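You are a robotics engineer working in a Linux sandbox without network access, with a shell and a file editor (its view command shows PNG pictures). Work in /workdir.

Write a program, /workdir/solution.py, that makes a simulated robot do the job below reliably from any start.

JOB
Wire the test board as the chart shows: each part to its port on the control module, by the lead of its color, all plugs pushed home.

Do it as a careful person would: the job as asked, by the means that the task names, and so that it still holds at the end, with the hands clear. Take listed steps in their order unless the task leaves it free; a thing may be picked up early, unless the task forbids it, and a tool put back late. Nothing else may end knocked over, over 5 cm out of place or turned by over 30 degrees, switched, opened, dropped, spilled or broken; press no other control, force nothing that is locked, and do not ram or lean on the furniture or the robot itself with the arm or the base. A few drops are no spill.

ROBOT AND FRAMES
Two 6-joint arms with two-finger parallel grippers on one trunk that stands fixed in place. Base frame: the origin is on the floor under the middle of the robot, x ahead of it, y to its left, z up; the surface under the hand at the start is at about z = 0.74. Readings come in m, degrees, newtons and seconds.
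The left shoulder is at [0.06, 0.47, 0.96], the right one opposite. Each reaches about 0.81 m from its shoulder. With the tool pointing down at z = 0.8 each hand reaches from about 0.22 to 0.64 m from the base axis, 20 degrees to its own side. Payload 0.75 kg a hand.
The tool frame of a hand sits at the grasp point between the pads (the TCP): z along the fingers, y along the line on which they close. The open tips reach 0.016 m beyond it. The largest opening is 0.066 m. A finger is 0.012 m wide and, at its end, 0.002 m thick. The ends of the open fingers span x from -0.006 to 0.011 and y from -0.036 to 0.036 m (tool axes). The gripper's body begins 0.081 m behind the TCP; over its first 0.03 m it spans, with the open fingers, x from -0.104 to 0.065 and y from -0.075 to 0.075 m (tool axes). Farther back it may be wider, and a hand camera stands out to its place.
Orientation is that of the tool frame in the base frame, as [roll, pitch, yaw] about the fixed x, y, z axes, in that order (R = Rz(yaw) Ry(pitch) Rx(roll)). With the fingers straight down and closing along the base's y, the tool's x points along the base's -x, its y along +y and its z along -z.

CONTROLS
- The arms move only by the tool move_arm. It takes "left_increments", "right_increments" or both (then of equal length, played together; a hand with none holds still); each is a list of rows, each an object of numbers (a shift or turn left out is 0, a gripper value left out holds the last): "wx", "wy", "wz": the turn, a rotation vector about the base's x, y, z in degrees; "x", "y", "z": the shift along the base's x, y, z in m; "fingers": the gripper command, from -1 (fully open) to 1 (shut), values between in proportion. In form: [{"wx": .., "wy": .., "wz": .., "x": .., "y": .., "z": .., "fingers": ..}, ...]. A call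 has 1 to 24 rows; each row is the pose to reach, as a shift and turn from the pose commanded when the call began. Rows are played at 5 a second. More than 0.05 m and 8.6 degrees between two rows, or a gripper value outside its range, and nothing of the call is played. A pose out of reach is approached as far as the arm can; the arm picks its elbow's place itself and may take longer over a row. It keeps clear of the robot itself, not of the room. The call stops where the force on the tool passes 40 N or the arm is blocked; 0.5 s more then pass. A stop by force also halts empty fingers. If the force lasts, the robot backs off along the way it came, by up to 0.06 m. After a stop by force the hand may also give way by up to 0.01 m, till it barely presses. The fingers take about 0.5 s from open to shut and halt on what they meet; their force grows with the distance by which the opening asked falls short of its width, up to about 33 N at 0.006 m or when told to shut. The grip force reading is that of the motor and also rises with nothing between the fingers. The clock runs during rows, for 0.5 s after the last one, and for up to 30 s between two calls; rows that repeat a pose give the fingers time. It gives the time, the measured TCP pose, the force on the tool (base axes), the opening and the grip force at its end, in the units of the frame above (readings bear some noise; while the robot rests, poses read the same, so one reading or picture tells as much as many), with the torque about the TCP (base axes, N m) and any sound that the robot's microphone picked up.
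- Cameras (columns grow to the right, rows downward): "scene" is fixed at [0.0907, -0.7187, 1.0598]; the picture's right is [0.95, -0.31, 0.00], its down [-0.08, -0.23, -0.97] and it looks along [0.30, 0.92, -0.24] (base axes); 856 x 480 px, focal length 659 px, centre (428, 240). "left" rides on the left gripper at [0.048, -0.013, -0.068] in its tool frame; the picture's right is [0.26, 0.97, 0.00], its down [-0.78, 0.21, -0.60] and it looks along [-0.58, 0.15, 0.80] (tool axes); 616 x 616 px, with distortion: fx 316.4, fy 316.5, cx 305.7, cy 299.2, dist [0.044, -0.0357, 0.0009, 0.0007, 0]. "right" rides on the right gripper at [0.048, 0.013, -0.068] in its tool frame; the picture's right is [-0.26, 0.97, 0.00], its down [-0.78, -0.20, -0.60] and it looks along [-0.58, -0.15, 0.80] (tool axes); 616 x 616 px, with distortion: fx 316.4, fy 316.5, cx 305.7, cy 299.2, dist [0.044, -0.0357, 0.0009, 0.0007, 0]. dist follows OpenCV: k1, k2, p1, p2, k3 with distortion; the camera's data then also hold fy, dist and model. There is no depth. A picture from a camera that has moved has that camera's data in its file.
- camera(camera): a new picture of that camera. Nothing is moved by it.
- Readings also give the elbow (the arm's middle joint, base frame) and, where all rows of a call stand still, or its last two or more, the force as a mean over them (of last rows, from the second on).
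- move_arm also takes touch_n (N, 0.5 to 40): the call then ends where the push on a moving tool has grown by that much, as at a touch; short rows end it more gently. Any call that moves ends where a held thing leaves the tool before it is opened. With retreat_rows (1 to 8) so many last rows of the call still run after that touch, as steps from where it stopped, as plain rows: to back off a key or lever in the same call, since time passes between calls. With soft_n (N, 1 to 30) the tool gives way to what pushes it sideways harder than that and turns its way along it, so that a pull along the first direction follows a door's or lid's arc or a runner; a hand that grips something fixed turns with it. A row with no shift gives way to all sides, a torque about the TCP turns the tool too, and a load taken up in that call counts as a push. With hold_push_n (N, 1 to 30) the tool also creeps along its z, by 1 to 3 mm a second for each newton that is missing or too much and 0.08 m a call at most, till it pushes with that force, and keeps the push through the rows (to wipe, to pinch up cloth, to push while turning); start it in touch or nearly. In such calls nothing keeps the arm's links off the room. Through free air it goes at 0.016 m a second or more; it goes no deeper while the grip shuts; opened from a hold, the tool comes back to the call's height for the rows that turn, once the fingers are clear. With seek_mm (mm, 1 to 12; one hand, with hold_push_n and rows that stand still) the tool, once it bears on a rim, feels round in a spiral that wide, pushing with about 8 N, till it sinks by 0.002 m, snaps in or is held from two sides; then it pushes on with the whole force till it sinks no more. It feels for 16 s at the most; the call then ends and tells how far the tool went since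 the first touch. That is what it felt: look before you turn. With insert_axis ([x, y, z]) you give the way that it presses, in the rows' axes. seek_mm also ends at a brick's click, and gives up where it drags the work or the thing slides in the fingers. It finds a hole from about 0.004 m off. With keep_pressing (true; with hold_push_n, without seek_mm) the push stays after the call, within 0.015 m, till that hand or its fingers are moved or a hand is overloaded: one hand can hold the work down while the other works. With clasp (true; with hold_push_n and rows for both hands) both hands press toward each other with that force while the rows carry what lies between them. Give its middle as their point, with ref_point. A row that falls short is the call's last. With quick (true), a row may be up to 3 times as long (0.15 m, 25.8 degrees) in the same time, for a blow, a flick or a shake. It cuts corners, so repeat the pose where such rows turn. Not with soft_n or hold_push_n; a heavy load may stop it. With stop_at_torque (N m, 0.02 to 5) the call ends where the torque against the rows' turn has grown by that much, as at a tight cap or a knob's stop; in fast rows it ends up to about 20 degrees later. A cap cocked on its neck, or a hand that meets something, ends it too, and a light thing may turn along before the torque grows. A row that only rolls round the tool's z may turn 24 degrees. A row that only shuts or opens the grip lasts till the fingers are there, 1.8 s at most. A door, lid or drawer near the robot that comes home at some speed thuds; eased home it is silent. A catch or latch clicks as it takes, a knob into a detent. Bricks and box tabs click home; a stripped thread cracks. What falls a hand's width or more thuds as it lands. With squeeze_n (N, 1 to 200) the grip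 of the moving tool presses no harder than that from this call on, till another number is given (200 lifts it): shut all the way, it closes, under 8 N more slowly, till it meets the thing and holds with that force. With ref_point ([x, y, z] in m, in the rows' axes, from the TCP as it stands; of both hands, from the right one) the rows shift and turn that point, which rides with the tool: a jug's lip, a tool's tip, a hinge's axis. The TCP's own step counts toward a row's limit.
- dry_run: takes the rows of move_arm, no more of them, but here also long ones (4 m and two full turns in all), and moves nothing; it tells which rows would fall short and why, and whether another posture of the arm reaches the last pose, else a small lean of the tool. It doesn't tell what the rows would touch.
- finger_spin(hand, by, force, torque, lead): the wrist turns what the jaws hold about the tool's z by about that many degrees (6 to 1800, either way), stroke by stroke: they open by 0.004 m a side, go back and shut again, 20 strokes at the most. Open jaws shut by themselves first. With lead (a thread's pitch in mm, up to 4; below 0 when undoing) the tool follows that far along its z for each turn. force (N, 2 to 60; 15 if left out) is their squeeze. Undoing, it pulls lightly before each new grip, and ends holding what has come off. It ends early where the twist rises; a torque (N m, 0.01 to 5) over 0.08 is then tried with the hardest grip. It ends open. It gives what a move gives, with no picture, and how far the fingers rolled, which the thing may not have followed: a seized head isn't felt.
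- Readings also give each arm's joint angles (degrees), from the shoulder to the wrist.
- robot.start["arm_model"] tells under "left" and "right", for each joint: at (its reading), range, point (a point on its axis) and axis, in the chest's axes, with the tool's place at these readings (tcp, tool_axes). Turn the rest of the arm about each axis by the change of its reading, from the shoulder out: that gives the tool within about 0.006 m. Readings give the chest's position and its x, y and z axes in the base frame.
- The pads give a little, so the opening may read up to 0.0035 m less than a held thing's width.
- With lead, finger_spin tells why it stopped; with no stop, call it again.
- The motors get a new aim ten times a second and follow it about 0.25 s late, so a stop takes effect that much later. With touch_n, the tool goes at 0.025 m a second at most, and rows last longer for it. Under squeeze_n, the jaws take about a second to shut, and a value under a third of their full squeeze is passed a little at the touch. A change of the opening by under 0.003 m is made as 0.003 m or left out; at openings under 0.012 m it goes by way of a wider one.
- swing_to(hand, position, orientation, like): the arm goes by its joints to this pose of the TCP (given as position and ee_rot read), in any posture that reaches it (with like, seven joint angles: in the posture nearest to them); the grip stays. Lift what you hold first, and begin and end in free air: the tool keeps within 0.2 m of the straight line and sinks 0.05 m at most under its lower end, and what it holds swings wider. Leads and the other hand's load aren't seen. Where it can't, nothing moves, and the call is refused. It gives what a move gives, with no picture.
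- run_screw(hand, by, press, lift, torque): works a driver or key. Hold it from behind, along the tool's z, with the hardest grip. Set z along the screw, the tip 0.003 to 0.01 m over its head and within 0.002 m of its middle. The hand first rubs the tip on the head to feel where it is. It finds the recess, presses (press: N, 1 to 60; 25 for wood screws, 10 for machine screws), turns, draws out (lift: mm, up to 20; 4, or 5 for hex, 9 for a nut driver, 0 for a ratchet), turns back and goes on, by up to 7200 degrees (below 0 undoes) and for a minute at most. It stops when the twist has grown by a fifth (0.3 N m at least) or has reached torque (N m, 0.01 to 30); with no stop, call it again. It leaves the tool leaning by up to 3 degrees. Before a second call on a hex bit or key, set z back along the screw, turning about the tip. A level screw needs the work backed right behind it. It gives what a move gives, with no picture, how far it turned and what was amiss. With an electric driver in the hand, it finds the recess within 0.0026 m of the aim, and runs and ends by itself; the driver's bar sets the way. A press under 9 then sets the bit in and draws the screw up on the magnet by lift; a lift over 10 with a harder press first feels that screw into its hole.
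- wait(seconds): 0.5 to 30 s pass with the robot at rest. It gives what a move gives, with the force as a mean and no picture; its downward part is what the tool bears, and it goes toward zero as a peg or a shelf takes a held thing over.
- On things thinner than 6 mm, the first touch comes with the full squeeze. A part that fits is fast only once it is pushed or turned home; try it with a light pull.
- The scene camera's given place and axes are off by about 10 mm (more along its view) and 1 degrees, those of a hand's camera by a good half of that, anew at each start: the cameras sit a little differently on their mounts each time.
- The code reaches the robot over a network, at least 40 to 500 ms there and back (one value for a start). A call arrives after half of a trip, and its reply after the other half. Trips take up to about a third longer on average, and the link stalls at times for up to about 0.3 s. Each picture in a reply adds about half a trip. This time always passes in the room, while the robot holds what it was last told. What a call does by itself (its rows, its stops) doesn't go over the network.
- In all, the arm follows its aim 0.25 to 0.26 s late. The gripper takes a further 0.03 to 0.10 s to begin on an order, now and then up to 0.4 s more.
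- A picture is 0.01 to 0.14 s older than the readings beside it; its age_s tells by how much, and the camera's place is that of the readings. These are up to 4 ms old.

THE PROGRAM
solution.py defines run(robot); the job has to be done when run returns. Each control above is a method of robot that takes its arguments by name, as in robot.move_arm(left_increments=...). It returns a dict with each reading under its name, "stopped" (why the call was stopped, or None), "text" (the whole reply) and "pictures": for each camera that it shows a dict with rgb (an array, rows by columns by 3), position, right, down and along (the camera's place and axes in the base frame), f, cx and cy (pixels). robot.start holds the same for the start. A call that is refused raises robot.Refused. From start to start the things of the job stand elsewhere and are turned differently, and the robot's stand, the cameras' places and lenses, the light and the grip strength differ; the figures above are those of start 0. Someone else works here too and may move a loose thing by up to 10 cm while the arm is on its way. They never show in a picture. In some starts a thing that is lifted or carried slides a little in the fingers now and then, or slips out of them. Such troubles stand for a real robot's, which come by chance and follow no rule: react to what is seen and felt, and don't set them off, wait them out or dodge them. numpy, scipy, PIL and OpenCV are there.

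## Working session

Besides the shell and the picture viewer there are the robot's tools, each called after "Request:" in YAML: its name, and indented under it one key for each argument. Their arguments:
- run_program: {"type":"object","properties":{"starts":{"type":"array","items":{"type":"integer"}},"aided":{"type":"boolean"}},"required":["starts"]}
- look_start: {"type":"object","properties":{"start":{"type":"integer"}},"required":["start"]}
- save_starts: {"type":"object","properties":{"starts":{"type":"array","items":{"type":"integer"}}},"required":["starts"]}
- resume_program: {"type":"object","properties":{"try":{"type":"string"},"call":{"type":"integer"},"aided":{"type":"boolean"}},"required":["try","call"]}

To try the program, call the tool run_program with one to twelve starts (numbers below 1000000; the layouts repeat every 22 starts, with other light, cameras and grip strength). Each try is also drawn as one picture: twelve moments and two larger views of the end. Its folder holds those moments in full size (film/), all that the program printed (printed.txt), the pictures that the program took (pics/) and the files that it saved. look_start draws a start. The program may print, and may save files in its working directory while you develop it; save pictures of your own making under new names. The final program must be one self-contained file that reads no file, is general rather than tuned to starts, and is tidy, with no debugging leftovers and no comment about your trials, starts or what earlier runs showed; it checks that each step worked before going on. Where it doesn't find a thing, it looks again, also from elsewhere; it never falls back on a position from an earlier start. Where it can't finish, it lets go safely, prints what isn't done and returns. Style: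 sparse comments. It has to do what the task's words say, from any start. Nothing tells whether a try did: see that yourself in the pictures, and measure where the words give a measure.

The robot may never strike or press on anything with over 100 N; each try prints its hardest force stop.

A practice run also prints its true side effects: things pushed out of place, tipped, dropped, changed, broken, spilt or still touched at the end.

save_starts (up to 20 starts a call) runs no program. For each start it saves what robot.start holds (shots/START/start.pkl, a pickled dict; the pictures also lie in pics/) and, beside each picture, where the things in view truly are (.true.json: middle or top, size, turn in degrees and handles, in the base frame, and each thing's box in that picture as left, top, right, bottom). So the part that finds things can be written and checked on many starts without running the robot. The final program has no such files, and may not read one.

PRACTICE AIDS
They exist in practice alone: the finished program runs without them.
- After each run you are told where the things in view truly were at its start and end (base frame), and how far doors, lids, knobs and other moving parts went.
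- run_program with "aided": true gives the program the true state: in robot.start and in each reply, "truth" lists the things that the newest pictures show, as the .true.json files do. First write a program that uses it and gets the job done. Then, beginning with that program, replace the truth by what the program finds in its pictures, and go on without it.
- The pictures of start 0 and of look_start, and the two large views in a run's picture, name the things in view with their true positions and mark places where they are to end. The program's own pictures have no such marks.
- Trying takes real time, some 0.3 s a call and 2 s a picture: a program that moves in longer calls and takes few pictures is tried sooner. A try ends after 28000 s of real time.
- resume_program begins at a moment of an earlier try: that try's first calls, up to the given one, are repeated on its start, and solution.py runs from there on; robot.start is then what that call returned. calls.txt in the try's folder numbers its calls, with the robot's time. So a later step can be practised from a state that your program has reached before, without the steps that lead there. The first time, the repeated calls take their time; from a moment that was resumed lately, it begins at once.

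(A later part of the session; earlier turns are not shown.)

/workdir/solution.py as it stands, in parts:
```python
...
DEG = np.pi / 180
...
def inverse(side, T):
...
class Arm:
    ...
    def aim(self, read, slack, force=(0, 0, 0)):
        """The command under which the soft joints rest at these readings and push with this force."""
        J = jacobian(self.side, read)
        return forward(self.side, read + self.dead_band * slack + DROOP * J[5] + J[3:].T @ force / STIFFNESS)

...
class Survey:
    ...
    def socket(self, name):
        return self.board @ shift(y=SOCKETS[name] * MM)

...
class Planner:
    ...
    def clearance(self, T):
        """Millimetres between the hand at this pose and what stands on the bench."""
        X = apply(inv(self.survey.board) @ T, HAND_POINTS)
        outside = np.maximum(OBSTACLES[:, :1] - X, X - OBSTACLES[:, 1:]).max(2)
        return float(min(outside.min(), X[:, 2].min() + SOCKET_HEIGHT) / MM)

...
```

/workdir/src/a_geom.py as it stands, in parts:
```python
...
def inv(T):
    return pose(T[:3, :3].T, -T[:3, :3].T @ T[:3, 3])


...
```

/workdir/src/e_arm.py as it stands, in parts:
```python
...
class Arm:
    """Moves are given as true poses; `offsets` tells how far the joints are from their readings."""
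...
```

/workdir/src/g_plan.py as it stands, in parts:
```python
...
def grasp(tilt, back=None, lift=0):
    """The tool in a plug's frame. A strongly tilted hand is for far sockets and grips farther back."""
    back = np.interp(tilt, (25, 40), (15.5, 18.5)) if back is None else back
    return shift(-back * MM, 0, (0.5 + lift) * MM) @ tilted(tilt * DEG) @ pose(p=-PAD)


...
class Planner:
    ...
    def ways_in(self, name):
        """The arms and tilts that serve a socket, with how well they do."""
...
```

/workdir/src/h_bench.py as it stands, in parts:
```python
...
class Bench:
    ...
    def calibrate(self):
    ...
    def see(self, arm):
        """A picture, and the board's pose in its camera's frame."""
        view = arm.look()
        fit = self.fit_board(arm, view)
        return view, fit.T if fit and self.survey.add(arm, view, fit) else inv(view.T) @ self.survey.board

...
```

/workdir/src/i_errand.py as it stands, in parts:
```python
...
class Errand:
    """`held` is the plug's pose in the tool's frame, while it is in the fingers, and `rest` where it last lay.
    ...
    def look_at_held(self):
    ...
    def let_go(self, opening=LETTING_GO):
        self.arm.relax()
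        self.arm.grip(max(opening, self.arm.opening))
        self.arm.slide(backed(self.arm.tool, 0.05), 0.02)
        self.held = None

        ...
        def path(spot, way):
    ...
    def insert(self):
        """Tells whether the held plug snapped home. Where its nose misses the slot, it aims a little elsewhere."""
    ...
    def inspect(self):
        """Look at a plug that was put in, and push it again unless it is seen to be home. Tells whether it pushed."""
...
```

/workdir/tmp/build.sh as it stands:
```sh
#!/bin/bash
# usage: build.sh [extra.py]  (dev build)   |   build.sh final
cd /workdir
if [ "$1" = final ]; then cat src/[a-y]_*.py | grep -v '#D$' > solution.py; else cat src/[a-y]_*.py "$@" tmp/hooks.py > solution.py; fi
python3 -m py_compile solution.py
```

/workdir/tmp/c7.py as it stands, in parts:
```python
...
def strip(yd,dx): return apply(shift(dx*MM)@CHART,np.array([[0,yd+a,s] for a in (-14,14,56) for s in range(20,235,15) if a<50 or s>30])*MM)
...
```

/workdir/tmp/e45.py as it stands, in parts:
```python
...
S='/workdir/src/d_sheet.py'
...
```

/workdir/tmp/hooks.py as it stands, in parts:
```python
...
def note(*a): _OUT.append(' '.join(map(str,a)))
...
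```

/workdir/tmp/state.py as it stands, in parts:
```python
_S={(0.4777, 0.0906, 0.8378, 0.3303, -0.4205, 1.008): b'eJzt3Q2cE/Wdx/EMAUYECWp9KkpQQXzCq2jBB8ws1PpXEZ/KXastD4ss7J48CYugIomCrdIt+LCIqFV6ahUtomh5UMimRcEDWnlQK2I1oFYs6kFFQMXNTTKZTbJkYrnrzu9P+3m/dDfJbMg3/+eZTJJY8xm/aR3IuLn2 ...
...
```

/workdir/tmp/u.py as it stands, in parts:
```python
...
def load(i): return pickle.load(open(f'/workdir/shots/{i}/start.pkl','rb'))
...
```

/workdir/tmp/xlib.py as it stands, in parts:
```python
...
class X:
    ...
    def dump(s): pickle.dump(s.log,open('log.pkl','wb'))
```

View /workdir/tmp/v.png

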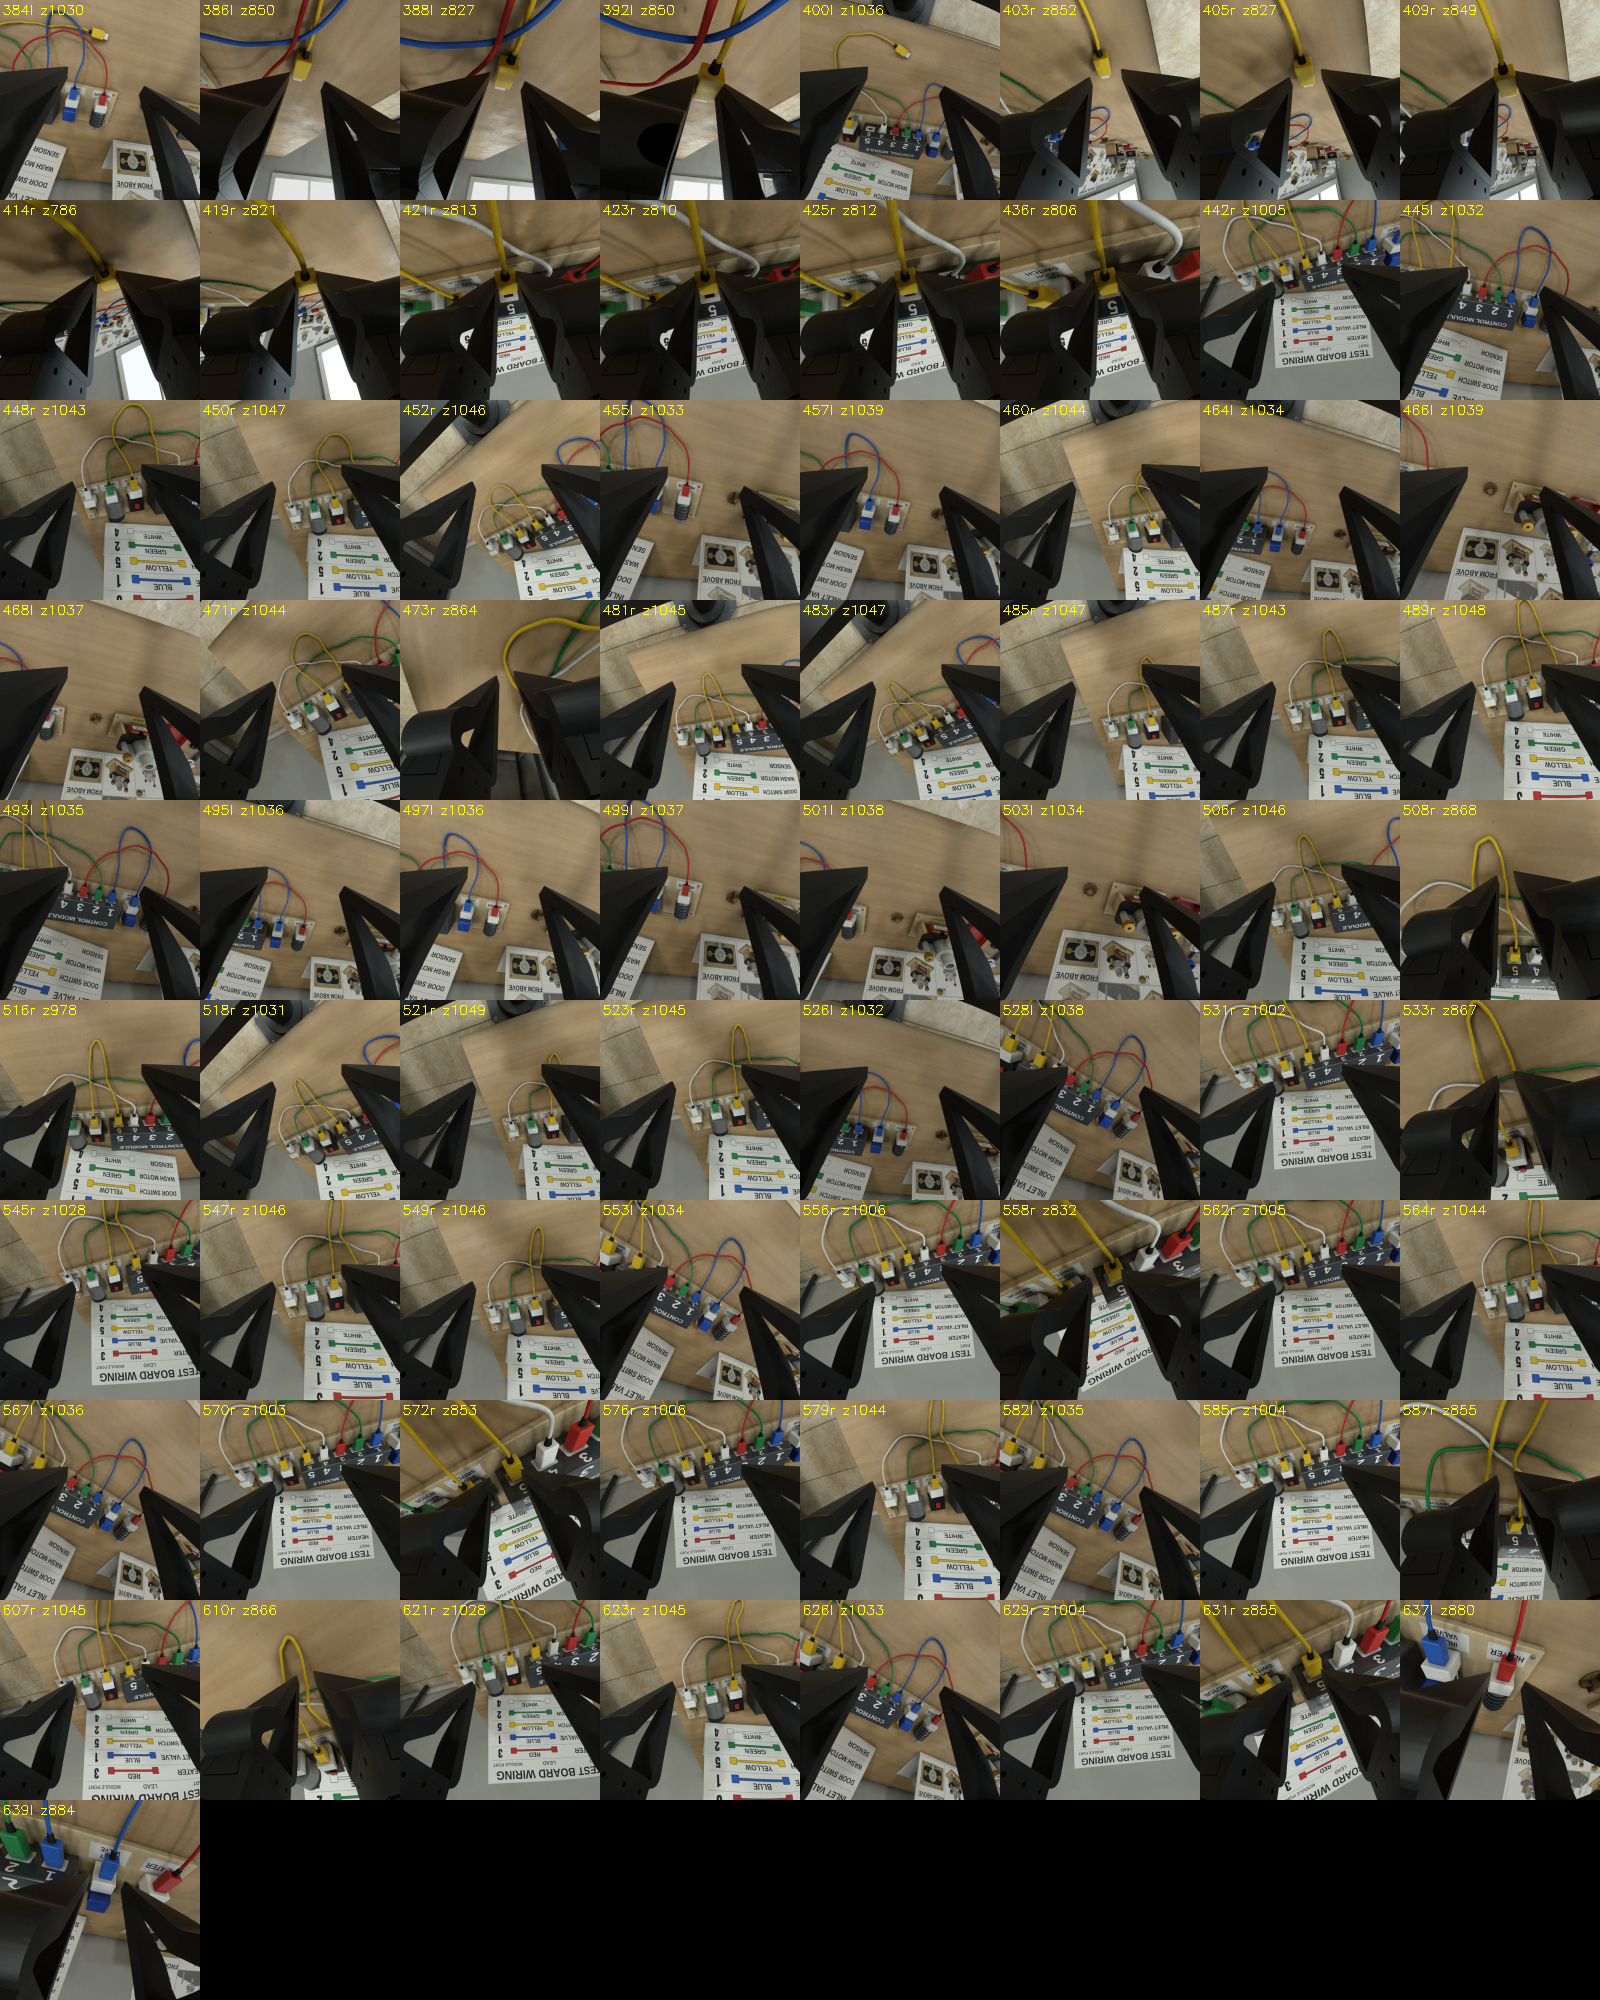

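```bash
cd /workdir && cat > tmp/push.py <<'EOF'
import re,glob,collections,sys
levels=collections.Counter(); per=collections.defaultdict(list)
for f in sorted(glob.glob('/workdir/runs/0[23]*_start*/trace.txt')):
    run=f.split('/')[-2]
    if run[:3] not in ('022','026','028','029','030','031','034'): continue
    cur=[];name=None
    for l in open(f):
        s=l.strip()
        if s.startswith('take'): name=s.split('for ')[-1]; cur=[]
        if s.startswith('press') or 'snap' in s or 'stopped' in s: cur.append(s)
        if s.startswith('SEATED'):
            k=[i for i,c in enumerate(cur) if 'snap' in c]
            nxt=[c for c in cur[k[-1]:] if c.startswith('press')] if k else []
            lv=int(nxt[0].split()[1]) if nxt else -1
            levels[lv]+=1; per[run].append(lv)
            if lv>=26 and len(sys.argv)>1: print(run,name,lv,[c[6:].split(']')[0]+']'+c.split(']')[2]+']'+c.split()[-1] for c in cur if c.startswith('press')][-4:-1])
        if s.startswith('FAILED') and 'go home' in s:
            print(run,name,'FAIL'); [print('     ',c[:150]) for c in cur[-9:]]
print(sorted(levels.items()))
print(collections.Counter(tuple(sorted(v)[len(v)//2:len(v)//2+1]) for v in per.values()))
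EOF
python3 tmp/push.py | tail -75
```

```text
      press 11 [ 5.7 -0.4  1.1] [ 0.4 -0.4 -0.1] [-14.7, 3.1, 0.7] 47.6
      press 16 [ 7.9 -1.1  1. ] [ 0.7 -0.2 -0.6] [-21.1, 5.2, 1.1] 47.8
      press 22 [ 8.9 -1.2  0.7] [ 0.6 -0.4 -0.4] [-29.1, 6.7, 2.1] 48.0
      press 26 [ 9.3 -1.6  0.4] [ 0.8 -0.4 -0.7] [-31.0, 6.0, 1.4] 48.1
      press 28 [ 9.8 -2.3  0. ] [ 0.5 -0.3 -0.6] [-31.3, 3.6, 0.0] 48.2
      press 31 [ 9.8 -2.2  0.2] [ 0.6 -0.4 -0.6] [-30.3, -0.6, -3.7] 48.2
029_start5 port 3 FAIL
      press 5 [ 1.9  1.5 -0.6] [0.1 0.6 0.3] [-13.3, 5.9, 0.1] 52.2
      press 6 [ 5.3 -0.6  0.1] [ 0.2 -0.2 -0.5] [-9.9, 4.9, 0.6] 52.4
      press 11 [ 7.5 -0.6  0. ] [0.  0.3 0. ] [-15.3, 4.3, 2.8] 52.9
      press 16 [ 8.8 -1.1 -0.2] [ 0.3  0.1 -0.2] [-23.2, 5.5, -0.3] 53.2
      press 22 [10.5 -1.2 -1.2] [ 0.3  0.1 -0.5] [-29.6, 6.8, 0.7] 53.5
      press 26 [10.9 -1.1 -1.8] [ 0.2 -0.1 -0.8] [-28.4, 2.7, -1.4] 53.4
      press 28 [11.  -1.2 -1.8] [ 0.3 -0.1 -0.9] [-32.6, 4.5, -4.8] 53.5
      press 31 [11.4 -1.3 -2.2] [ 0.3  0.  -0.9] [-37.0, 5.4, -4.4] 53.6
029_start5 port 3 FAIL
      press 5 [ 2.3 -0.7  1. ] [ 0.1  0.1 -0.4] [-9.3, 4.8, 2.0] 47.0
      press 6 [ 4.9 -0.6  1. ] [ 0.4  0.  -0.5] [-7.4, 2.0, 1.0] 47.3
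      press 11 [ 6.8 -1.   0.7] [ 0.2  0.2 -0.3] [-13.8, 0.9, 3.4] 47.4
      press 16 [ 8.  -1.4  0.2] [ 0.3  0.3 -0.4] [-26.1, 7.8, 5.6] 47.7
      press 22 [ 9.2 -1.8 -0.2] [ 0.6  0.1 -0.7] [-28.0, 5.6, 0.2] 47.9
      press 26 [ 9.7 -2.1 -0.7] [ 0.3  0.2 -0.6] [-29.5, 2.7, 0.8] 47.9
      press 28 [ 9.8 -1.9 -0.9] [ 0.2 -0.  -0.7] [-31.2, 0.4, -0.1] 47.9
      press 31 [10.  -2.  -0.8] [ 0.5  0.  -0.8] [-34.3, 4.5, -1.4] 48.0
      [call 873] heard: snap
029_start9 port 3 FAIL
      press 5 [ 2.9  0.5 -0.4] [ 0.2 -0.1 -0.2] [-12.7, 4.5, 0.2] 52.7
      press 6 [ 4.7  0.1 -0.2] [-0.  -0.4 -0.3] [-7.0, 1.5, -0.6] 52.8
      press 11 [ 8.7 -0.3 -0.4] [ 0.2 -0.3 -0.2] [-13.6, 1.6, 1.4] 53.5
      press 16 [ 8.7 -0.5 -0.5] [ 0.4  0.1 -0.3] [-28.0, 8.1, 3.6] 53.8
      press 22 [ 8.9 -0.7 -0.5] [ 0.4  0.1 -0.3] [-33.4, 7.6, 4.6] 53.9
      [call 1119] stopped in row 9 (left hand): the force on the tool passed its limit at 40 N (the readings are from after the stop); the commanded pose is
      press 26 [ 8.6 -0.1 -0.5] [ 0.6  0.1 -0.3] [-2.5, 1.6, 4.1] 53.8
      press 28 [ 9.1 -0.8 -0.4] [ 0.3 -0.3 -0.3] [-33.4, 3.9, -0.3] 53.7
      press 31 [ 9.1 -0.8 -0.3] [ 0.2 -0.5 -0.3] [-37.9, 5.3, -1.8] 53.6
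030_start10 inlet valve FAIL
      press 5 [4.6 1.8 0.8] [-0.1 -0.   0.6] [-7.0, 0.7, 4.2] 46.8
      press 11 [ 5.3  0.3 -0.5] [0.3 0.3 0. ] [-22.5, 7.8, 5.2] 47.3
      press 16 [ 5.8  0.3 -1.4] [ 0.3 -0.1 -0.1] [-20.9, 3.1, 2.9] 47.3
      press 22 [ 6.1  0.4 -1.5] [0.2 0.2 0. ] [-27.3, 3.3, 1.0] 47.4
      press 26 [ 7.3  0.2 -2. ] [ 0.3 -0.  -0.3] [-33.9, 5.4, -1.2] 47.5
      press 28 [ 9.2  0.2 -2.1] [ 0.4 -0.1 -0.3] [-35.3, 5.8, -0.2] 47.8
      press 31 [ 9.7  0.3 -2.1] [ 0.2 -0.2 -0.3] [-35.6, 5.2, -1.6] 47.7
030_start10 port 3 FAIL
      press 16 [ 6.5  0.4 -0.2] [0.5 0.  0.3] [-23.9, 12.9, 2.8] 64.0
      [call 645] stopped in row 8 (left hand): the arm was blocked; the commanded pose is now the measured one
      press 22 [ 6.9 -0.6 -0.9] [ 0.5 -0.1  0.4] [0.6, 1.1, 1.1] 64.3
      [call 646] stopped in row 8 (left hand): the arm was blocked; the commanded pose is now the measured one
      press 26 [ 6.5 -0.6 -0.8] [ 0.4  0.  -0.5] [1.2, -0.9, 0.2] 63.8
      [call 647] stopped in row 8 (left hand): the arm was blocked; the commanded pose is now the measured one
      press 28 [ 6.5 -0.5 -0.6] [ 0.4 -0.2 -0.4] [0.8, -0.6, -0.4] 63.8
      [call 648] stopped in row 8 (left hand): the arm was blocked; the commanded pose is now the measured one
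      press 31 [ 6.6 -0.6 -0.7] [ 0.4 -0.2 -0.5] [-0.1, 0.5, 0.7] 63.8
030_start4 port 5 FAIL
      press 16 [8.3 0.3 0.2] [-0.5 -0.2  0.4] [-14.3, 2.5, -4.7] 66.9
      [call 622] stopped in row 8 (right hand): the arm was blocked; the commanded pose is now the measured one
      press 22 [9.1 0.2 0.4] [-0.3 -0.4 -0. ] [0.2, 1.4, 1.3] 67.0
      [call 623] stopped in row 8 (right hand): the arm was blocked; the commanded pose is now the measured one
      press 26 [10.   0.3 -1.1] [-0.5 -0.6 -0. ] [0.2, 1.0, 3.1] 67.4
      [call 624] stopped in row 8 (right hand): the arm was blocked; the commanded pose is now the measured one
      press 28 [10.1  0.4 -1.3] [-0.5 -0.4 -0. ] [-0.9, -0.8, 4.0] 67.5
      [call 625] stopped in row 8 (right hand): the arm was blocked; the commanded pose is now the measured one
      press 31 [10.3  0.4 -1.5] [-0.6 -0.3 -0.1] [0.4, -0.9, 3.5] 67.6
031_start119 door switch FAIL
      press 16 [ 7.4 -2.2  1. ] [ 0.4 -0.3 -4.2] [-24.9, 10.1, 3.7] 73.7
      press 22 [ 8.9 -2.2  1.3] [ 0.5 -0.5 -3.7] [-31.9, 12.7, 1.4] 74.1
      [call 415] stopped in row 9 (left hand): the arm was blocked; the commanded pose is now the measured one
      press 26 [ 9.3 -1.7  1. ] [ 0.3 -0.6 -3.7] [-4.0, 4.3, 0.8] 73.8
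      [call 416] stopped in row 8 (left hand): the arm was blocked; the commanded pose is now the measured one
      press 28 [ 9.7 -1.7  0.9] [ 0.1 -0.6 -3.6] [-3.3, 2.3, 2.0] 73.7
      [call 417] stopped in row 8 (left hand): the arm was blocked; the commanded pose is now the measured one
      press 31 [ 9.8 -1.7  0.9] [ 0.1 -0.5 -3.5] [-3.1, 3.5, 1.4] 73.9
      [call 418] stopped in row 5 (left hand): the force on the tool passed its limit at 40 N (the readings are from after the stop); the commanded pose is 
[(6, 1), (11, 25), (16, 611), (22, 166), (26, 23), (28, 3), (31, 3)]
Counter({(16,): 78, (22,): 6})
```

```bash
cd /workdir && python3 - <<'EOF'
import cv2, numpy as np, json
ims=[cv2.imread(f'runs/035_start150/pics/{n}_right.png')[130:400,170:450] for n in (419,421,425,436)]
ims=[np.uint8(255*(cv2.resize(i,None,fx=1.4,fy=1.4)/255)**0.7) for i in ims]
cv2.imwrite('tmp/v.png',np.hstack(ims))
import solution as S
for n in (421,423,425,436):
    j=json.load(open(f'runs/035_start150/pics/{n}_right.json')); print(n,j['position'],j['along'])
EOF
awk '$4=="camera"{n++; if(n>=100 && n<=108) printf "%s:%s ", $1,$2}' runs/035_start150/calls.txt; echo; ls runs/035_start150/pics/*.png | sed 's/.*\///; s/_.*//' | sort -n | sed -n '103,111p' | tr '\n' ' '
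```

```text
421 [0.4169, -0.0154, 0.8129] [0.9552, -0.125, -0.2679]
423 [0.427, -0.0163, 0.8105] [0.9524, -0.1242, -0.2784]
425 [0.4352, -0.018, 0.8117] [0.9505, -0.1147, -0.2889]
436 [0.4537, -0.0184, 0.8065] [0.9637, -0.1082, -0.244]
392:821.7 395:829.3 398:836.5 400:838.7 402:841.4 405:847.9 407:850.1 410:855.5 413:861.2 
442 445 448 450 452 455 457 460 464 
```

View /workdir/tmp/v.png

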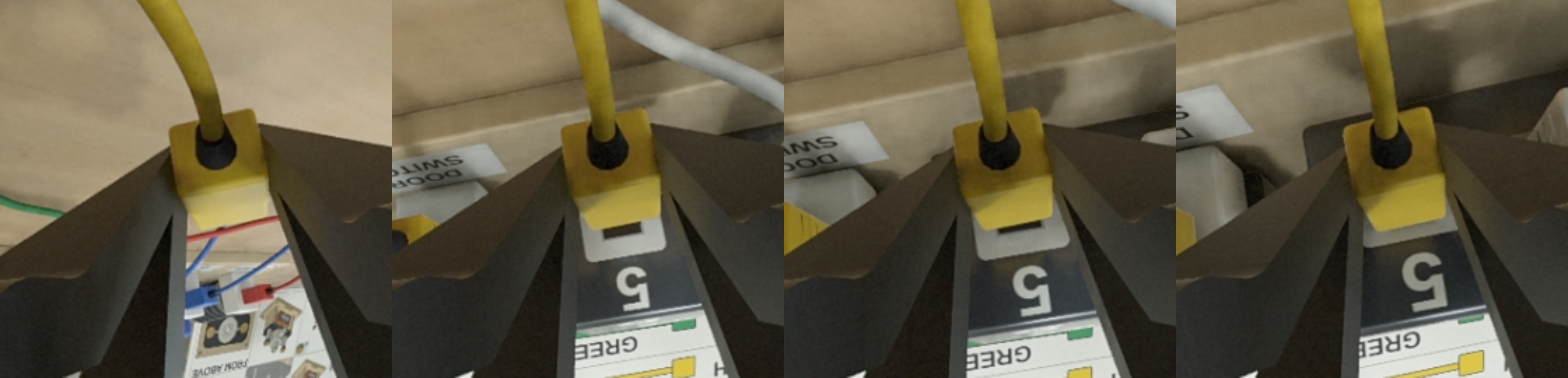

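```bash
cd /workdir; cat tmp/mkstate.py; cat tmp/resume*.py 2>/dev/null | head -50; awk '$4=="camera"{n++; if(n>=93 && n<=100) printf "%s:%s ", $1,$2}' runs/035_start150/calls.txt; echo; sed -n 372,393p runs/035_start150/calls.txt | tr '\n' ';'; grep -n "def push_home" -B32 -A62 src/i_errand.py | grep -v '#D$' | sed -n 1,5p >/dev/null; cat runs/035_start150/pics/000_right.json
```

```text
# mkstate.py RUN:CALL ... -> tmp/state.py with restore(robot) from the last checkpoint up to that call
import sys,pickle,base64
out={}
for a in sys.argv[1:]:
    run,call=a.split(':')
    S=pickle.load(open(f'/workdir/runs/{run}/states.pkl','rb')); k=max(c for c in S if c<=int(call))
    L=pickle.load(open(f'/workdir/runs/{run}/log.pkl','rb')); e=[e for n,kw,e in L[:k] if 'left_position' in e][-1]
    print(run,'checkpoint',k,e['t']); out[tuple(e['left_position']+e['right_position'])]=base64.b64encode(S[k])
open('/workdir/tmp/state.py','w').write('_S=%r\n'%out+'''
def restore(robot):
    import zlib,base64
    here=np.r_[robot.start['left_position'],robot.start['right_position']]
    S=_pk.loads(zlib.decompress(base64.b64decode(_S[min(_S,key=lambda k:norm(here-k))])))
    robot.start=dict(robot.start,pictures={s:dict(rgb=np.zeros((4,4,3)),f=1,cx=0,cy=0,right=[1,0,0],down=[0,1,0],along=[0,0,1],position=[0,0,0]) for s in ('left','right')})
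    b=Bench(robot); b.survey.state=np.array(S['state']); b.survey.cov=np.array(S['cov']); b.seated.update(S["seated"]); b.parked=S['parked']
    b.last_seen={c:[np.array(P) for P in v] for c,v in S['last_seen'].items()}
    b.clutter={c:np.unpackbits(np.frombuffer(m,np.uint8)).reshape(Map.SIZE)>0 for c,m in S['clutter'].items()}
    for i,(s,a) in enumerate(b.arms.items()):
        for k,v in S['arms'][s].items(): setattr(a,k,np.array(v))
        a.offsets=b.survey.state[6*i:6*i+6]
    return b
def run(robot):
    bench=restore(robot); work(bench)
    for arm in bench.arms.values(): bench.park(arm)
    print(bench.seated)
''')
361:763.5 366:773.7 370:780.0 372:784.7 374:787.0 376:789.0 387:814.0 392:821.7 
372 784.7 s camera;373 786.7 s move_arm;374 787.0 s camera;375 788.7 s move_arm;376 789.0 s camera;377 790.8 s move_arm;378 793.2 s move_arm;379 797.0 s move_arm;380 799.6 s move_arm;381 802.2 s move_arm;382 804.8 s move_arm;383 807.2 s move_arm;384 809.5 s move_arm;385 811.9 s move_arm;386 813.7 s move_arm;387 814.0 s camera;388 815.9 s move_arm;389 817.6 s move_arm;390 819.2 s move_arm;391 821.4 s move_arm;392 821.7 s camera;393 825.8 s move_arm;{"position": [0.2843, -0.1064, 1.0475], "right": [0.2507, 0.968, -0.0131], "down": [0.7822, -0.1945, 0.592], "along": [0.5705, -0.1586, -0.8059], "f": 316.4, "cx": 305.7, "cy": 299.2, "fy": 316.5, "dist": [0.044, -0.0357, 0.0009, 0.0007, 0], "model": "radial", "age_s": 0.121}
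```

```bash
cd /workdir && cat > tmp/offcal.py <<'EOF'
# offcal.py RUN_startN CALL[,CALL..] "socket:colour,..." -> adds checkpoints rebuilt from the saved pictures of a final-build run to tmp/offstates.pkl
import sys, glob, json, pickle, zlib, os, cv2, numpy as np
sys.path.insert(0,'/workdir/old'); import final_035 as S
from scipy.spatial.transform import Rotation
run=sys.argv[1]
def pic(f):
    j=json.load(open(f[:-3]+'json')); j['rgb']=cv2.imread(f)[...,::-1].copy(); return j
fs=sorted(glob.glob(f'/workdir/runs/{run}/pics/*.png'),key=lambda f:int(f.split('/')[-1].split('_')[0]))
start={s:pic(f'/workdir/runs/{run}/pics/000_{s}.png') for s in ('left','right')}
st=pickle.load(open(f'/workdir/shots/{run.split("start")[1]}/start.pkl','rb'))
class R:
    Refused=type('Refused',(Exception,),{})
    def camera(s,camera):
        f=s.queue.pop(0); assert camera in f,(camera,f); return {'pictures':{camera:pic(f)}}
r=R(); r.start=st; r.queue=fs[3:]
S.Arm.travel=lambda *a,**k:False; S.Arm.feel_dead_band=lambda s:None
b=S.Bench(r); b.calibrate(); print('cal',b.survey.state[12:],len(fs)-len(r.queue))
last=int(sys.argv[2])
for f in list(r.queue):
    n=int(f.split('/')[-1].split('_')[0]); side='left' if 'left' in f else 'right'
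    if n>last: break
    if json.load(open(f[:-3]+'json'))['position'][2]>0.99:
        r.queue=[f]; b.see(b.arms[side])
print('end',b.survey.state[12:],b.survey.state[:12]/S.DEG)
state=dict(state=b.survey.state.tolist(),cov=b.survey.cov.tolist(),arms={s:{k:np.array(getattr(a,k)).tolist() for k in ('mount','gains','nominal','slack','dead_band')} for s,a in b.arms.items()})
f='/workdir/tmp/offstates.pkl'; D=pickle.load(open(f,'rb')) if os.path.exists(f) else {}
D[run]=state; pickle.dump(D,open(f,'wb'))
EOF
echo ok
```

```text
ok
```

Request:
save_starts:
  starts: [150]

```text
shots/150: start.pkl, pics/000_scene.true.json, pics/000_right.true.json, pics/000_left.true.json
```

```bash
cd /workdir && time python3 tmp/offcal.py 035_start150 410 && grep -n "def depth" -A100 src/i_errand.py | cut -c1-150 | sed -n 1,12p
```

```text
cal [0.5379281  0.07353589 0.77142935 0.02007332] 9
end [0.54125161 0.07437794 0.77279076 0.01829298] [ 1.48194763 -0.13558571  0.84138389 -3.25003351  1.75909693  1.20010003
  1.63636822  0.25175278  1.00775022 -1.76315466 -2.52535838  0.42646446]
383:    def depth(self, socket):
384-        return apply(inv(socket) @ self.plug, NOSE_TIP)[0] / MM
385-
386-    def press(self, socket, places, forces):
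387-        self.arm.press([self.at_socket(socket, *place) @ inv(self.held) for place in places],
388-                       np.outer(np.broadcast_to(forces, len(places)), socket[:3, 0]))
389-        note("   press", np.max(forces), apply(inv(socket) @ self.plug, NOSE_TIP) / MM, untwist(inv(socket) @ self.plug)[:3] / DEG, self.arm.reply
390-
391-    def stir(self, socket, depth, radius, force, steps=12):
392-        """Push along the socket while the nose goes round a small circle."""
393-        angles = np.linspace(0, 2 * np.pi, steps + 1)
394-        places = [(depth, radius * np.cos(a), radius * np.sin(a)) for a in angles] + [(depth,)]
real	0m4.906s
user	0m4.626s
sys	0m0.595s
```

```bash
cd /workdir && grep -h "^board" runs/034_start13[89]/trace.txt runs/034_start14[067]/trace.txt | cut -c1-140; cat > tmp/mkoff.py <<'EOF'
import pickle,sys
D=pickle.load(open('/workdir/tmp/offstates.pkl','rb'))[sys.argv[1]]
open('/workdir/tmp/state.py','w').write('_S=%r\n'%D+'''
def restore(robot):
    robot.start=dict(robot.start,pictures={s:dict(rgb=np.zeros((4,4,3)),f=1,cx=0,cy=0,right=[1,0,0],down=[0,1,0],along=[0,0,1],position=[0,0,0]) for s in ('left','right')})
    b=Bench(robot); b.survey.state=np.array(_S['state']); b.survey.cov=np.array(_S['cov']); b.parked={'left'}
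    b.wiring={'green':('wash motor','port 2'),'blue':('inlet valve','port 1'),'white':('sensor','port 4'),'red':('heater','port 3'),'yellow':('door switch','port 5')}
    b.seated.update({n:c for c,ns in b.wiring.items() for n in ns if n!='port 5'})
    for i,(s,a) in enumerate(b.arms.items()):
        for k,v in _S['arms'][s].items(): setattr(a,k,np.array(v))
        a.offsets=b.survey.state[6*i:6*i+6]
    return b
''')
EOF
python3 tmp/mkoff.py 035_start150; cat > tmp/t1.py <<'EOF'
def run(robot):
    b=restore(robot); e=Errand(b,'yellow','port 5'); e.arm=b.arms['right']
    note('ways',{(a.side,t):round(v,1) for (a,t),v in b.planner.ways_in('port 5').items()})
    e.held=inv(grasp(40)); e.look_at_held(); e.look_at_held()
    try: note('insert',e.insert())
    except Failed as why: note('failed',why, e.arm.reply['text'])
    e.let_go()
    b.seated['port 5']='yellow'
    for _ in range(3):
        if not e.inspect(): break
    print(e.home)
EOF
tmp/build.sh tmp/state.py tmp/t1.py
```

```text
board [539.4  73.9 771.4   0.5] [-0.8  0.1  0.8  1.7  1.2 -3.6  0.9  0.3 -0.   1.3 -0.4 -0.6]
board [545.1 163.  771.8  -0.6] [-1.1 -0.2  1.1 -1.1 -3.3 -2.2 -0.9 -0.1  0.6  1.8  1.4 -4.6]
board [542.3  62.9 771.2  -0.7] [-0.7 -0.1  0.8 -2.8 -2.4 -3.3  0.1  0.1  0.6  0.2  0.9 -5.4]
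board [547.1 164.2 770.5  -0.1] [ 0.3 -0.1  0.7 -4.9 -2.5 -0.2  1.1 -0.2  1.1 -1.2 -2.4  0.5]
board [541.9  67.4 771.8  -0.1] [-0.5  0.2  0.6 -1.4 -0.7 -4.4 -0.3  0.   0.7  1.5  0.3  1.5]
```

Request:
resume_program:
  try: "035_start150"
  call: 376

```text
start 150: the program ran to its end; ended at 828 s after 22 calls; force stops 0; side effects: none; picture: runs/037_start150/film.png
truly, at the start (base frame, m): yellow lead middle [0.405, 0.149, 0.743]; yellow plug middle [0.405, 0.356, 0.748], turned -2.0 degrees; yellow plug middle [0.397, -0.057, 0.748], turned 173.0 degrees; red lead middle [0.349, 0.112, 0.743]; red plug middle [0.348, 0.318, 0.748], turned 0.0 degrees; red plug middle [0.349, -0.094, 0.748], turned -180.0 degrees; white lead middle [0.386, 0.008, 0.743]; white plug middle [0.389, 0.214, 0.748], turned 0.0 degrees; white plug middle [0.381, -0.198, 0.748], turned 179.0 degrees; blue lead middle [0.426, 0.09, 0.743]; blue plug middle [0.421, 0.296, 0.748], turned 3.0 degrees; blue plug middle [0.433, -0.116, 0.748], turned -175.0 degrees; green lead middle [0.464, 0.019, 0.743]; green plug middle [0.457, 0.225, 0.748], turned 2.0 degrees; green plug middle [0.47, -0.187, 0.748], turned -178.0 degrees
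truly, at the end (base frame, m): yellow lead middle [0.432, -0.054, 0.76]; yellow plug middle [0.54, -0.011, 0.779], turned -87.0 degrees; yellow plug middle [0.54, -0.075, 0.78], turned -87.0 degrees; red lead middle [0.444, 0.187, 0.764]; red plug middle [0.541, 0.295, 0.78], turned -89.0 degrees; red plug middle [0.541, 0.071, 0.78], turned -92.0 degrees; white lead middle [0.452, -0.097, 0.759]; white plug middle [0.541, 0.031, 0.78], turned -91.0 degrees; white plug middle [0.541, -0.205, 0.78], turned -90.0 degrees; blue lead middle [0.432, 0.179, 0.759]; blue plug middle [0.541, 0.215, 0.78], turned -91.0 degrees; blue plug middle [0.541, 0.15, 0.78], turned -89.0 degrees; green lead middle [0.456, -0.02, 0.755]; green plug middle [0.54, 0.111, 0.78], turned -92.0 degrees; green plug middle [0.54, -0.139, 0.779], turned -91.0 degrees; thumb nut middle [0.56, 0.541, 0.864], turned -90.0 degrees
True
```

```bash
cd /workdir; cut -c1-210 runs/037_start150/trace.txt
```

```text
ways {('right', 40): -2.9}
      [call 1 pic 0 right]
  in hand 0.94 [(74, 80), (21, 21)] [ 0.2 -1.1 -0.9  0.8 -0.3  1.1]
      [call 2 pic 1 right]
  in hand 0.97 [(77, 80), (21, 21)] [ 0.1 -0.  -0.6  0.2 -0.3 -0.1]
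      [call 4 pic 2 right]
  in hand 0.97 [(77, 80), (21, 21)] [-0.   0.5 -0.2 -0.1 -0.1 -0.2]
  board (174, 0.82, (20, 30)) plug [ -0.5   0.8   2.9 -40.5   1.1  -5.6]
  pad [-19.4   0.1  -0. ] ease -1.6
      [call 6 pic 3 right]
  in hand 0.98 [(78, 80), (21, 21)] [-0.  -0.4 -0.  -0.  -0.   0.2]
  board (174, 0.9, (10, 10)) plug [ -0.2  -0.6   3.8 -25.5  -1.    0.4]
  pad [-19.4   0.1  -0.1] ease -1.6
      [call 8 pic 4 right]
  in hand 0.96 [(76, 80), (21, 21)] [-0.  -0.   0.   0.2 -0.  -0.1]
  board (164, 0.89, (0, 0)) plug [  0.4   0.2   3.4 -21.2  -1.2   0.4]
   press 5 [ 3.  -0.3  1. ] [-0.4  0.   3.7] [-8.1, -5.0, 1.6] 68.7
   press 6 [4.8 0.7 0.9] [-0.5 -0.2  3.8] [4.0, 11.3, -3.4] 69.1
   press 11 [7.3 0.9 0.4] [-0.3 -0.5  3.9] [-3.6, 9.9, -3.8] 69.4
   press 16 [9.5 1.3 0.2] [-0.2 -0.4  3.4] [-9.8, 7.2, -4.5] 70.1
   press 22 [9.7 1.6 0.1] [-0.1 -0.3  3.5] [-12.6, 9.2, -7.0] 70.0
      [call 15] stopped in row 9 (right hand): the arm was blocked; the commanded pose is now the measured one
   press 26 [9.1 0.7 1. ] [-0.1 -0.2  3.4] [-6.8, -8.7, -0.4] 69.7
      [call 16] heard: snap | stopped in row 8 (right hand): the arm was blocked; the commanded pose is now the measured one
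   press 28 [12.   1.  -0.8] [ 0.  -0.5  3.2] [-6.2, -8.9, 0.8] 70.5
   press 18 [12.7  1.8 -1.8] [ 0.2 -0.6  3.4] [-10.1, 9.2, 0.3] 70.6
insert True
      [call 22 pic 5 right]
  check port 5 (0.95, 96, array([ 0.2, -0.4,  3. , -0.4, -0.1, -0. ]))
```

```bash
cd /workdir && cat > tmp/r1.py <<'EOF'
import sys,pickle; sys.path.insert(0,'/workdir'); import solution as S, numpy as np
from solution import *
st=pickle.load(open('shots/150/start.pkl','rb'))
m=st['arm_model']['right']
print([j['range'] for j in (m['joints'] if isinstance(m,dict) and 'joints' in m else m) if isinstance(j,dict) and 'range' in j] or m)
class R: start=st
b=S.restore(R()); arm=b.arms['right']; sock=b.survey.socket('port 5')
for back in (18.5,23):
  for tilt in range(30,66,5):
    T=sock@grasp(tilt,back); q=inverse('right',T)
    print(back,tilt,((q-arm.offsets)/DEG).round(1),'clear',round(b.planner.clearance(T),1),'aim22',(inverse('right',arm.aim(q-arm.offsets,np.ones(6),22*sock[:3,0]))/DEG).round(1))
EOF
python3 tmp/r1.py; python3 - <<'EOF'
import pickle
L=pickle.load(open('/workdir/runs/037_start150/log.pkl','rb'))
for i in (12,13,14,15,16): print(i+1,len(L[i][1]['right_increments']),L[i][2]['right_joint angles'],L[i][2]['right_position'],L[i][2]['right_ft_force'],{k:round(v,3) for k,v in L[i][1]['right_increments'][-1].items()})
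print(L[13][2]['text'][:700])
EOF
```

```text
{'at': [52.27, 18.16, 0.0, 80.84, 0.03, 81.92, 51.91], 'range': [[-175.0, 175.0], [-104.0, 70.0], [0.0, 0.0], [2.0, 178.0], [-175.0, 175.0], [-105.0, 126.0], [-175.0, 175.0]], 'point': [[0.06, -0.47, -0.0481], [0.06, -0.47, 0.0], [0.06, -0.47, 0.0], [0.1519, -0.3513, 0.2665], [0.2728, -0.1951, 0.2352], [0.3332, -0.117, 0.2195], [0.3321, -0.1182, 0.1148]], 'axis': [[0.0, 0.0, 1.0], [-0.7909, 0.612, 0.0], [0.0, 0.0, 0.0], [-0.7909, 0.612, 0.0], [0.6045, 0.7811, -0.1565], [-0.7908, 0.6121, 0.0005], [-0.0102, -0.0124, -0.9999]], 'slides': [False, False, False, False, False, False, False], 'tcp': [0.3312, -0.1194, 0.0198], 'tool_axes': [[-0.9999, -0.0052, 0.0095], [-0.0053, 0.9999, -0.0123], [-0.0094, -0.0124, -0.9999]]}
18.5 30 [ 50.3  75.7  27.8 -25.4  60.9  61.4] clear 18.1 aim22 [ 43.3  74.5  26.8 -28.6  60.   61.6]
18.5 35 [ 51.5  73.3  34.4 -32.7  55.7  68.4] clear 20.1 aim22 [ 44.5  72.2  33.4 -35.8  55.   68.6]
18.5 40 [ 52.7  72.   39.4 -40.9  52.   76.3] clear 22.1 aim22 [ 45.7  70.9  38.4 -43.9  51.6  76.4]
18.5 45 [ 53.8  71.3  43.4 -49.8  49.7  84.9] clear 24.0 aim22 [ 46.9  70.2  42.4 -52.6  49.6  85. ]
18.5 50 [ 54.9  71.2  46.4 -59.   48.8  93.7] clear 25.9 aim22 [ 47.9  70.2  45.5 -61.6  49.   93.8]
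18.5 55 [ 55.9  71.7  48.7 -68.   49.2 102.3] clear 26.8 aim22 [ 48.9  70.6  47.8 -70.4  49.6 102.4]
18.5 60 [ 56.8  72.6  50.3 -76.4  50.7 110.2] clear 18.8 aim22 [ 49.9  71.5  49.4 -78.5  51.3 110.3]
18.5 65 [ 57.6  73.9  51.2 -84.   53.1 117.1] clear 11.0 aim22 [ 50.6  72.9  50.3 -85.8  53.8 117.3]
23 30 [ 50.7  74.6  29.9 -25.8  60.1  62.4] clear 22.6 aim22 [ 43.6  73.5  28.9 -29.   59.2  62.5]
23 35 [ 51.9  72.5  36.1 -33.2  55.2  69.4] clear 24.6 aim22 [ 44.9  71.4  35.1 -36.3  54.5  69.5]
23 40 [ 53.1  71.3  40.9 -41.4  51.7  77.3] clear 26.6 aim22 [ 46.1  70.2  39.9 -44.4  51.3  77.4]
23 45 [ 54.2  70.7  44.7 -50.4  49.6  85.9] clear 28.5 aim22 [ 47.2  69.6  43.7 -53.1  49.5  86. ]
23 50 [ 55.3  70.7  47.6 -59.5  48.8  94.7] clear 30.4 aim22 [ 48.3  69.6  46.6 -62.1  49.   94.8]
23 55 [ 56.3  71.2  49.8 -68.5  49.3 103.2] clear 26.8 aim22 [ 49.3  70.1  48.9 -70.8  49.8 103.3]
23 60 [ 57.2  72.1  51.3 -76.7  50.9 111. ] clear 18.8 aim22 [ 50.3  71.1  50.4 -78.8  51.5 111.2]
23 65 [ 58.   73.4  52.2 -84.2  53.4 117.9] clear 11.0 aim22 [ 51.1  72.4  51.3 -86.   54.1 118. ]
13 9 [51.7, 58.9, 0.0, 54.7, -40.2, 47.3, 71.7] [0.5327, -0.0256, 0.787] [-9.8, 7.2, -4.5] {'wx': -0.071, 'wy': -0.672, 'wz': -1.293, 'x': 0.016, 'y': -0.014, 'z': 0.004}
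14 9 [51.6, 58.9, 0.0, 54.8, -40.1, 47.1, 71.5] [0.5329, -0.0254, 0.7869] [-12.6, 9.2, -7.0] {'wx': -0.121, 'wy': -0.804, 'wz': -1.572, 'x': 0.016, 'y': -0.017, 'z': 0.004}
15 10 [51.5, 58.5, 0.0, 55.2, -40.1, 47.0, 71.6] [0.5323, -0.0262, 0.7879] [-6.8, -8.7, -0.4] {'wx': -0.097, 'wy': -0.534, 'wz': -1.05, 'x': 0.01, 'y': -0.012, 'z': 0.003}
16 9 [51.5, 59.3, 0.0, 54.2, -40.3, 47.2, 71.8] [0.5352, -0.0258, 0.7859] [-6.2, -8.9, 0.8] {'wx': -0.362, 'wy': -3.589, 'wz': -7.192, 'x': 0.076, 'y': -0.077, 'z': 0.02}
17 8 [51.4, 59.4, 0.0, 54.1, -40.4, 46.8, 71.8] [0.5359, -0.0252, 0.7849] [-10.1, 9.2, 0.3] {'wx': -0.224, 'wy': -1.946, 'wz': -4.328, 'x': 0.048, 'y': -0.049, 'z': 0.014}
t: 813.1
left_position: [0.341, 0.4527, 1.0081]
left_ee_rot: [176.8, 3.6, 178.8]
left_ft_force: [1.1, 0.4, -1.0]
left_ft_torque: [0.0, -0.02, 0.03]
left_opening: 0.0659
left_finger_force: 0.0
left_joint angles: [6.0, -15.8, 0.0, 116.9, -3.6, 75.6, 5.7]
left_elbow: [0.0358, 0.4729, 1.2651]
right_position: [0.5329, -0.0254, 0.7869]
right_ee_rot: [-179.1, 38.2, -176.7]
right_ft_force: [-12.6, 9.2, -7.0]
right_ft_torque: [-0.02, 0.1, -0.01]
right_opening: 0.0166
right_finger_force: 33.4
right_joint angles: [51.6, 58.9, 0.0, 54.8, -40.1, 47.1, 71.5]
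right_elbow: [0.239, -0.245, 1.0638]
right joints allow a turn about the tool's z of: [100.0, -240.0]
chest position: [-0.0004, -0.0002, 0.9599]
ches
```

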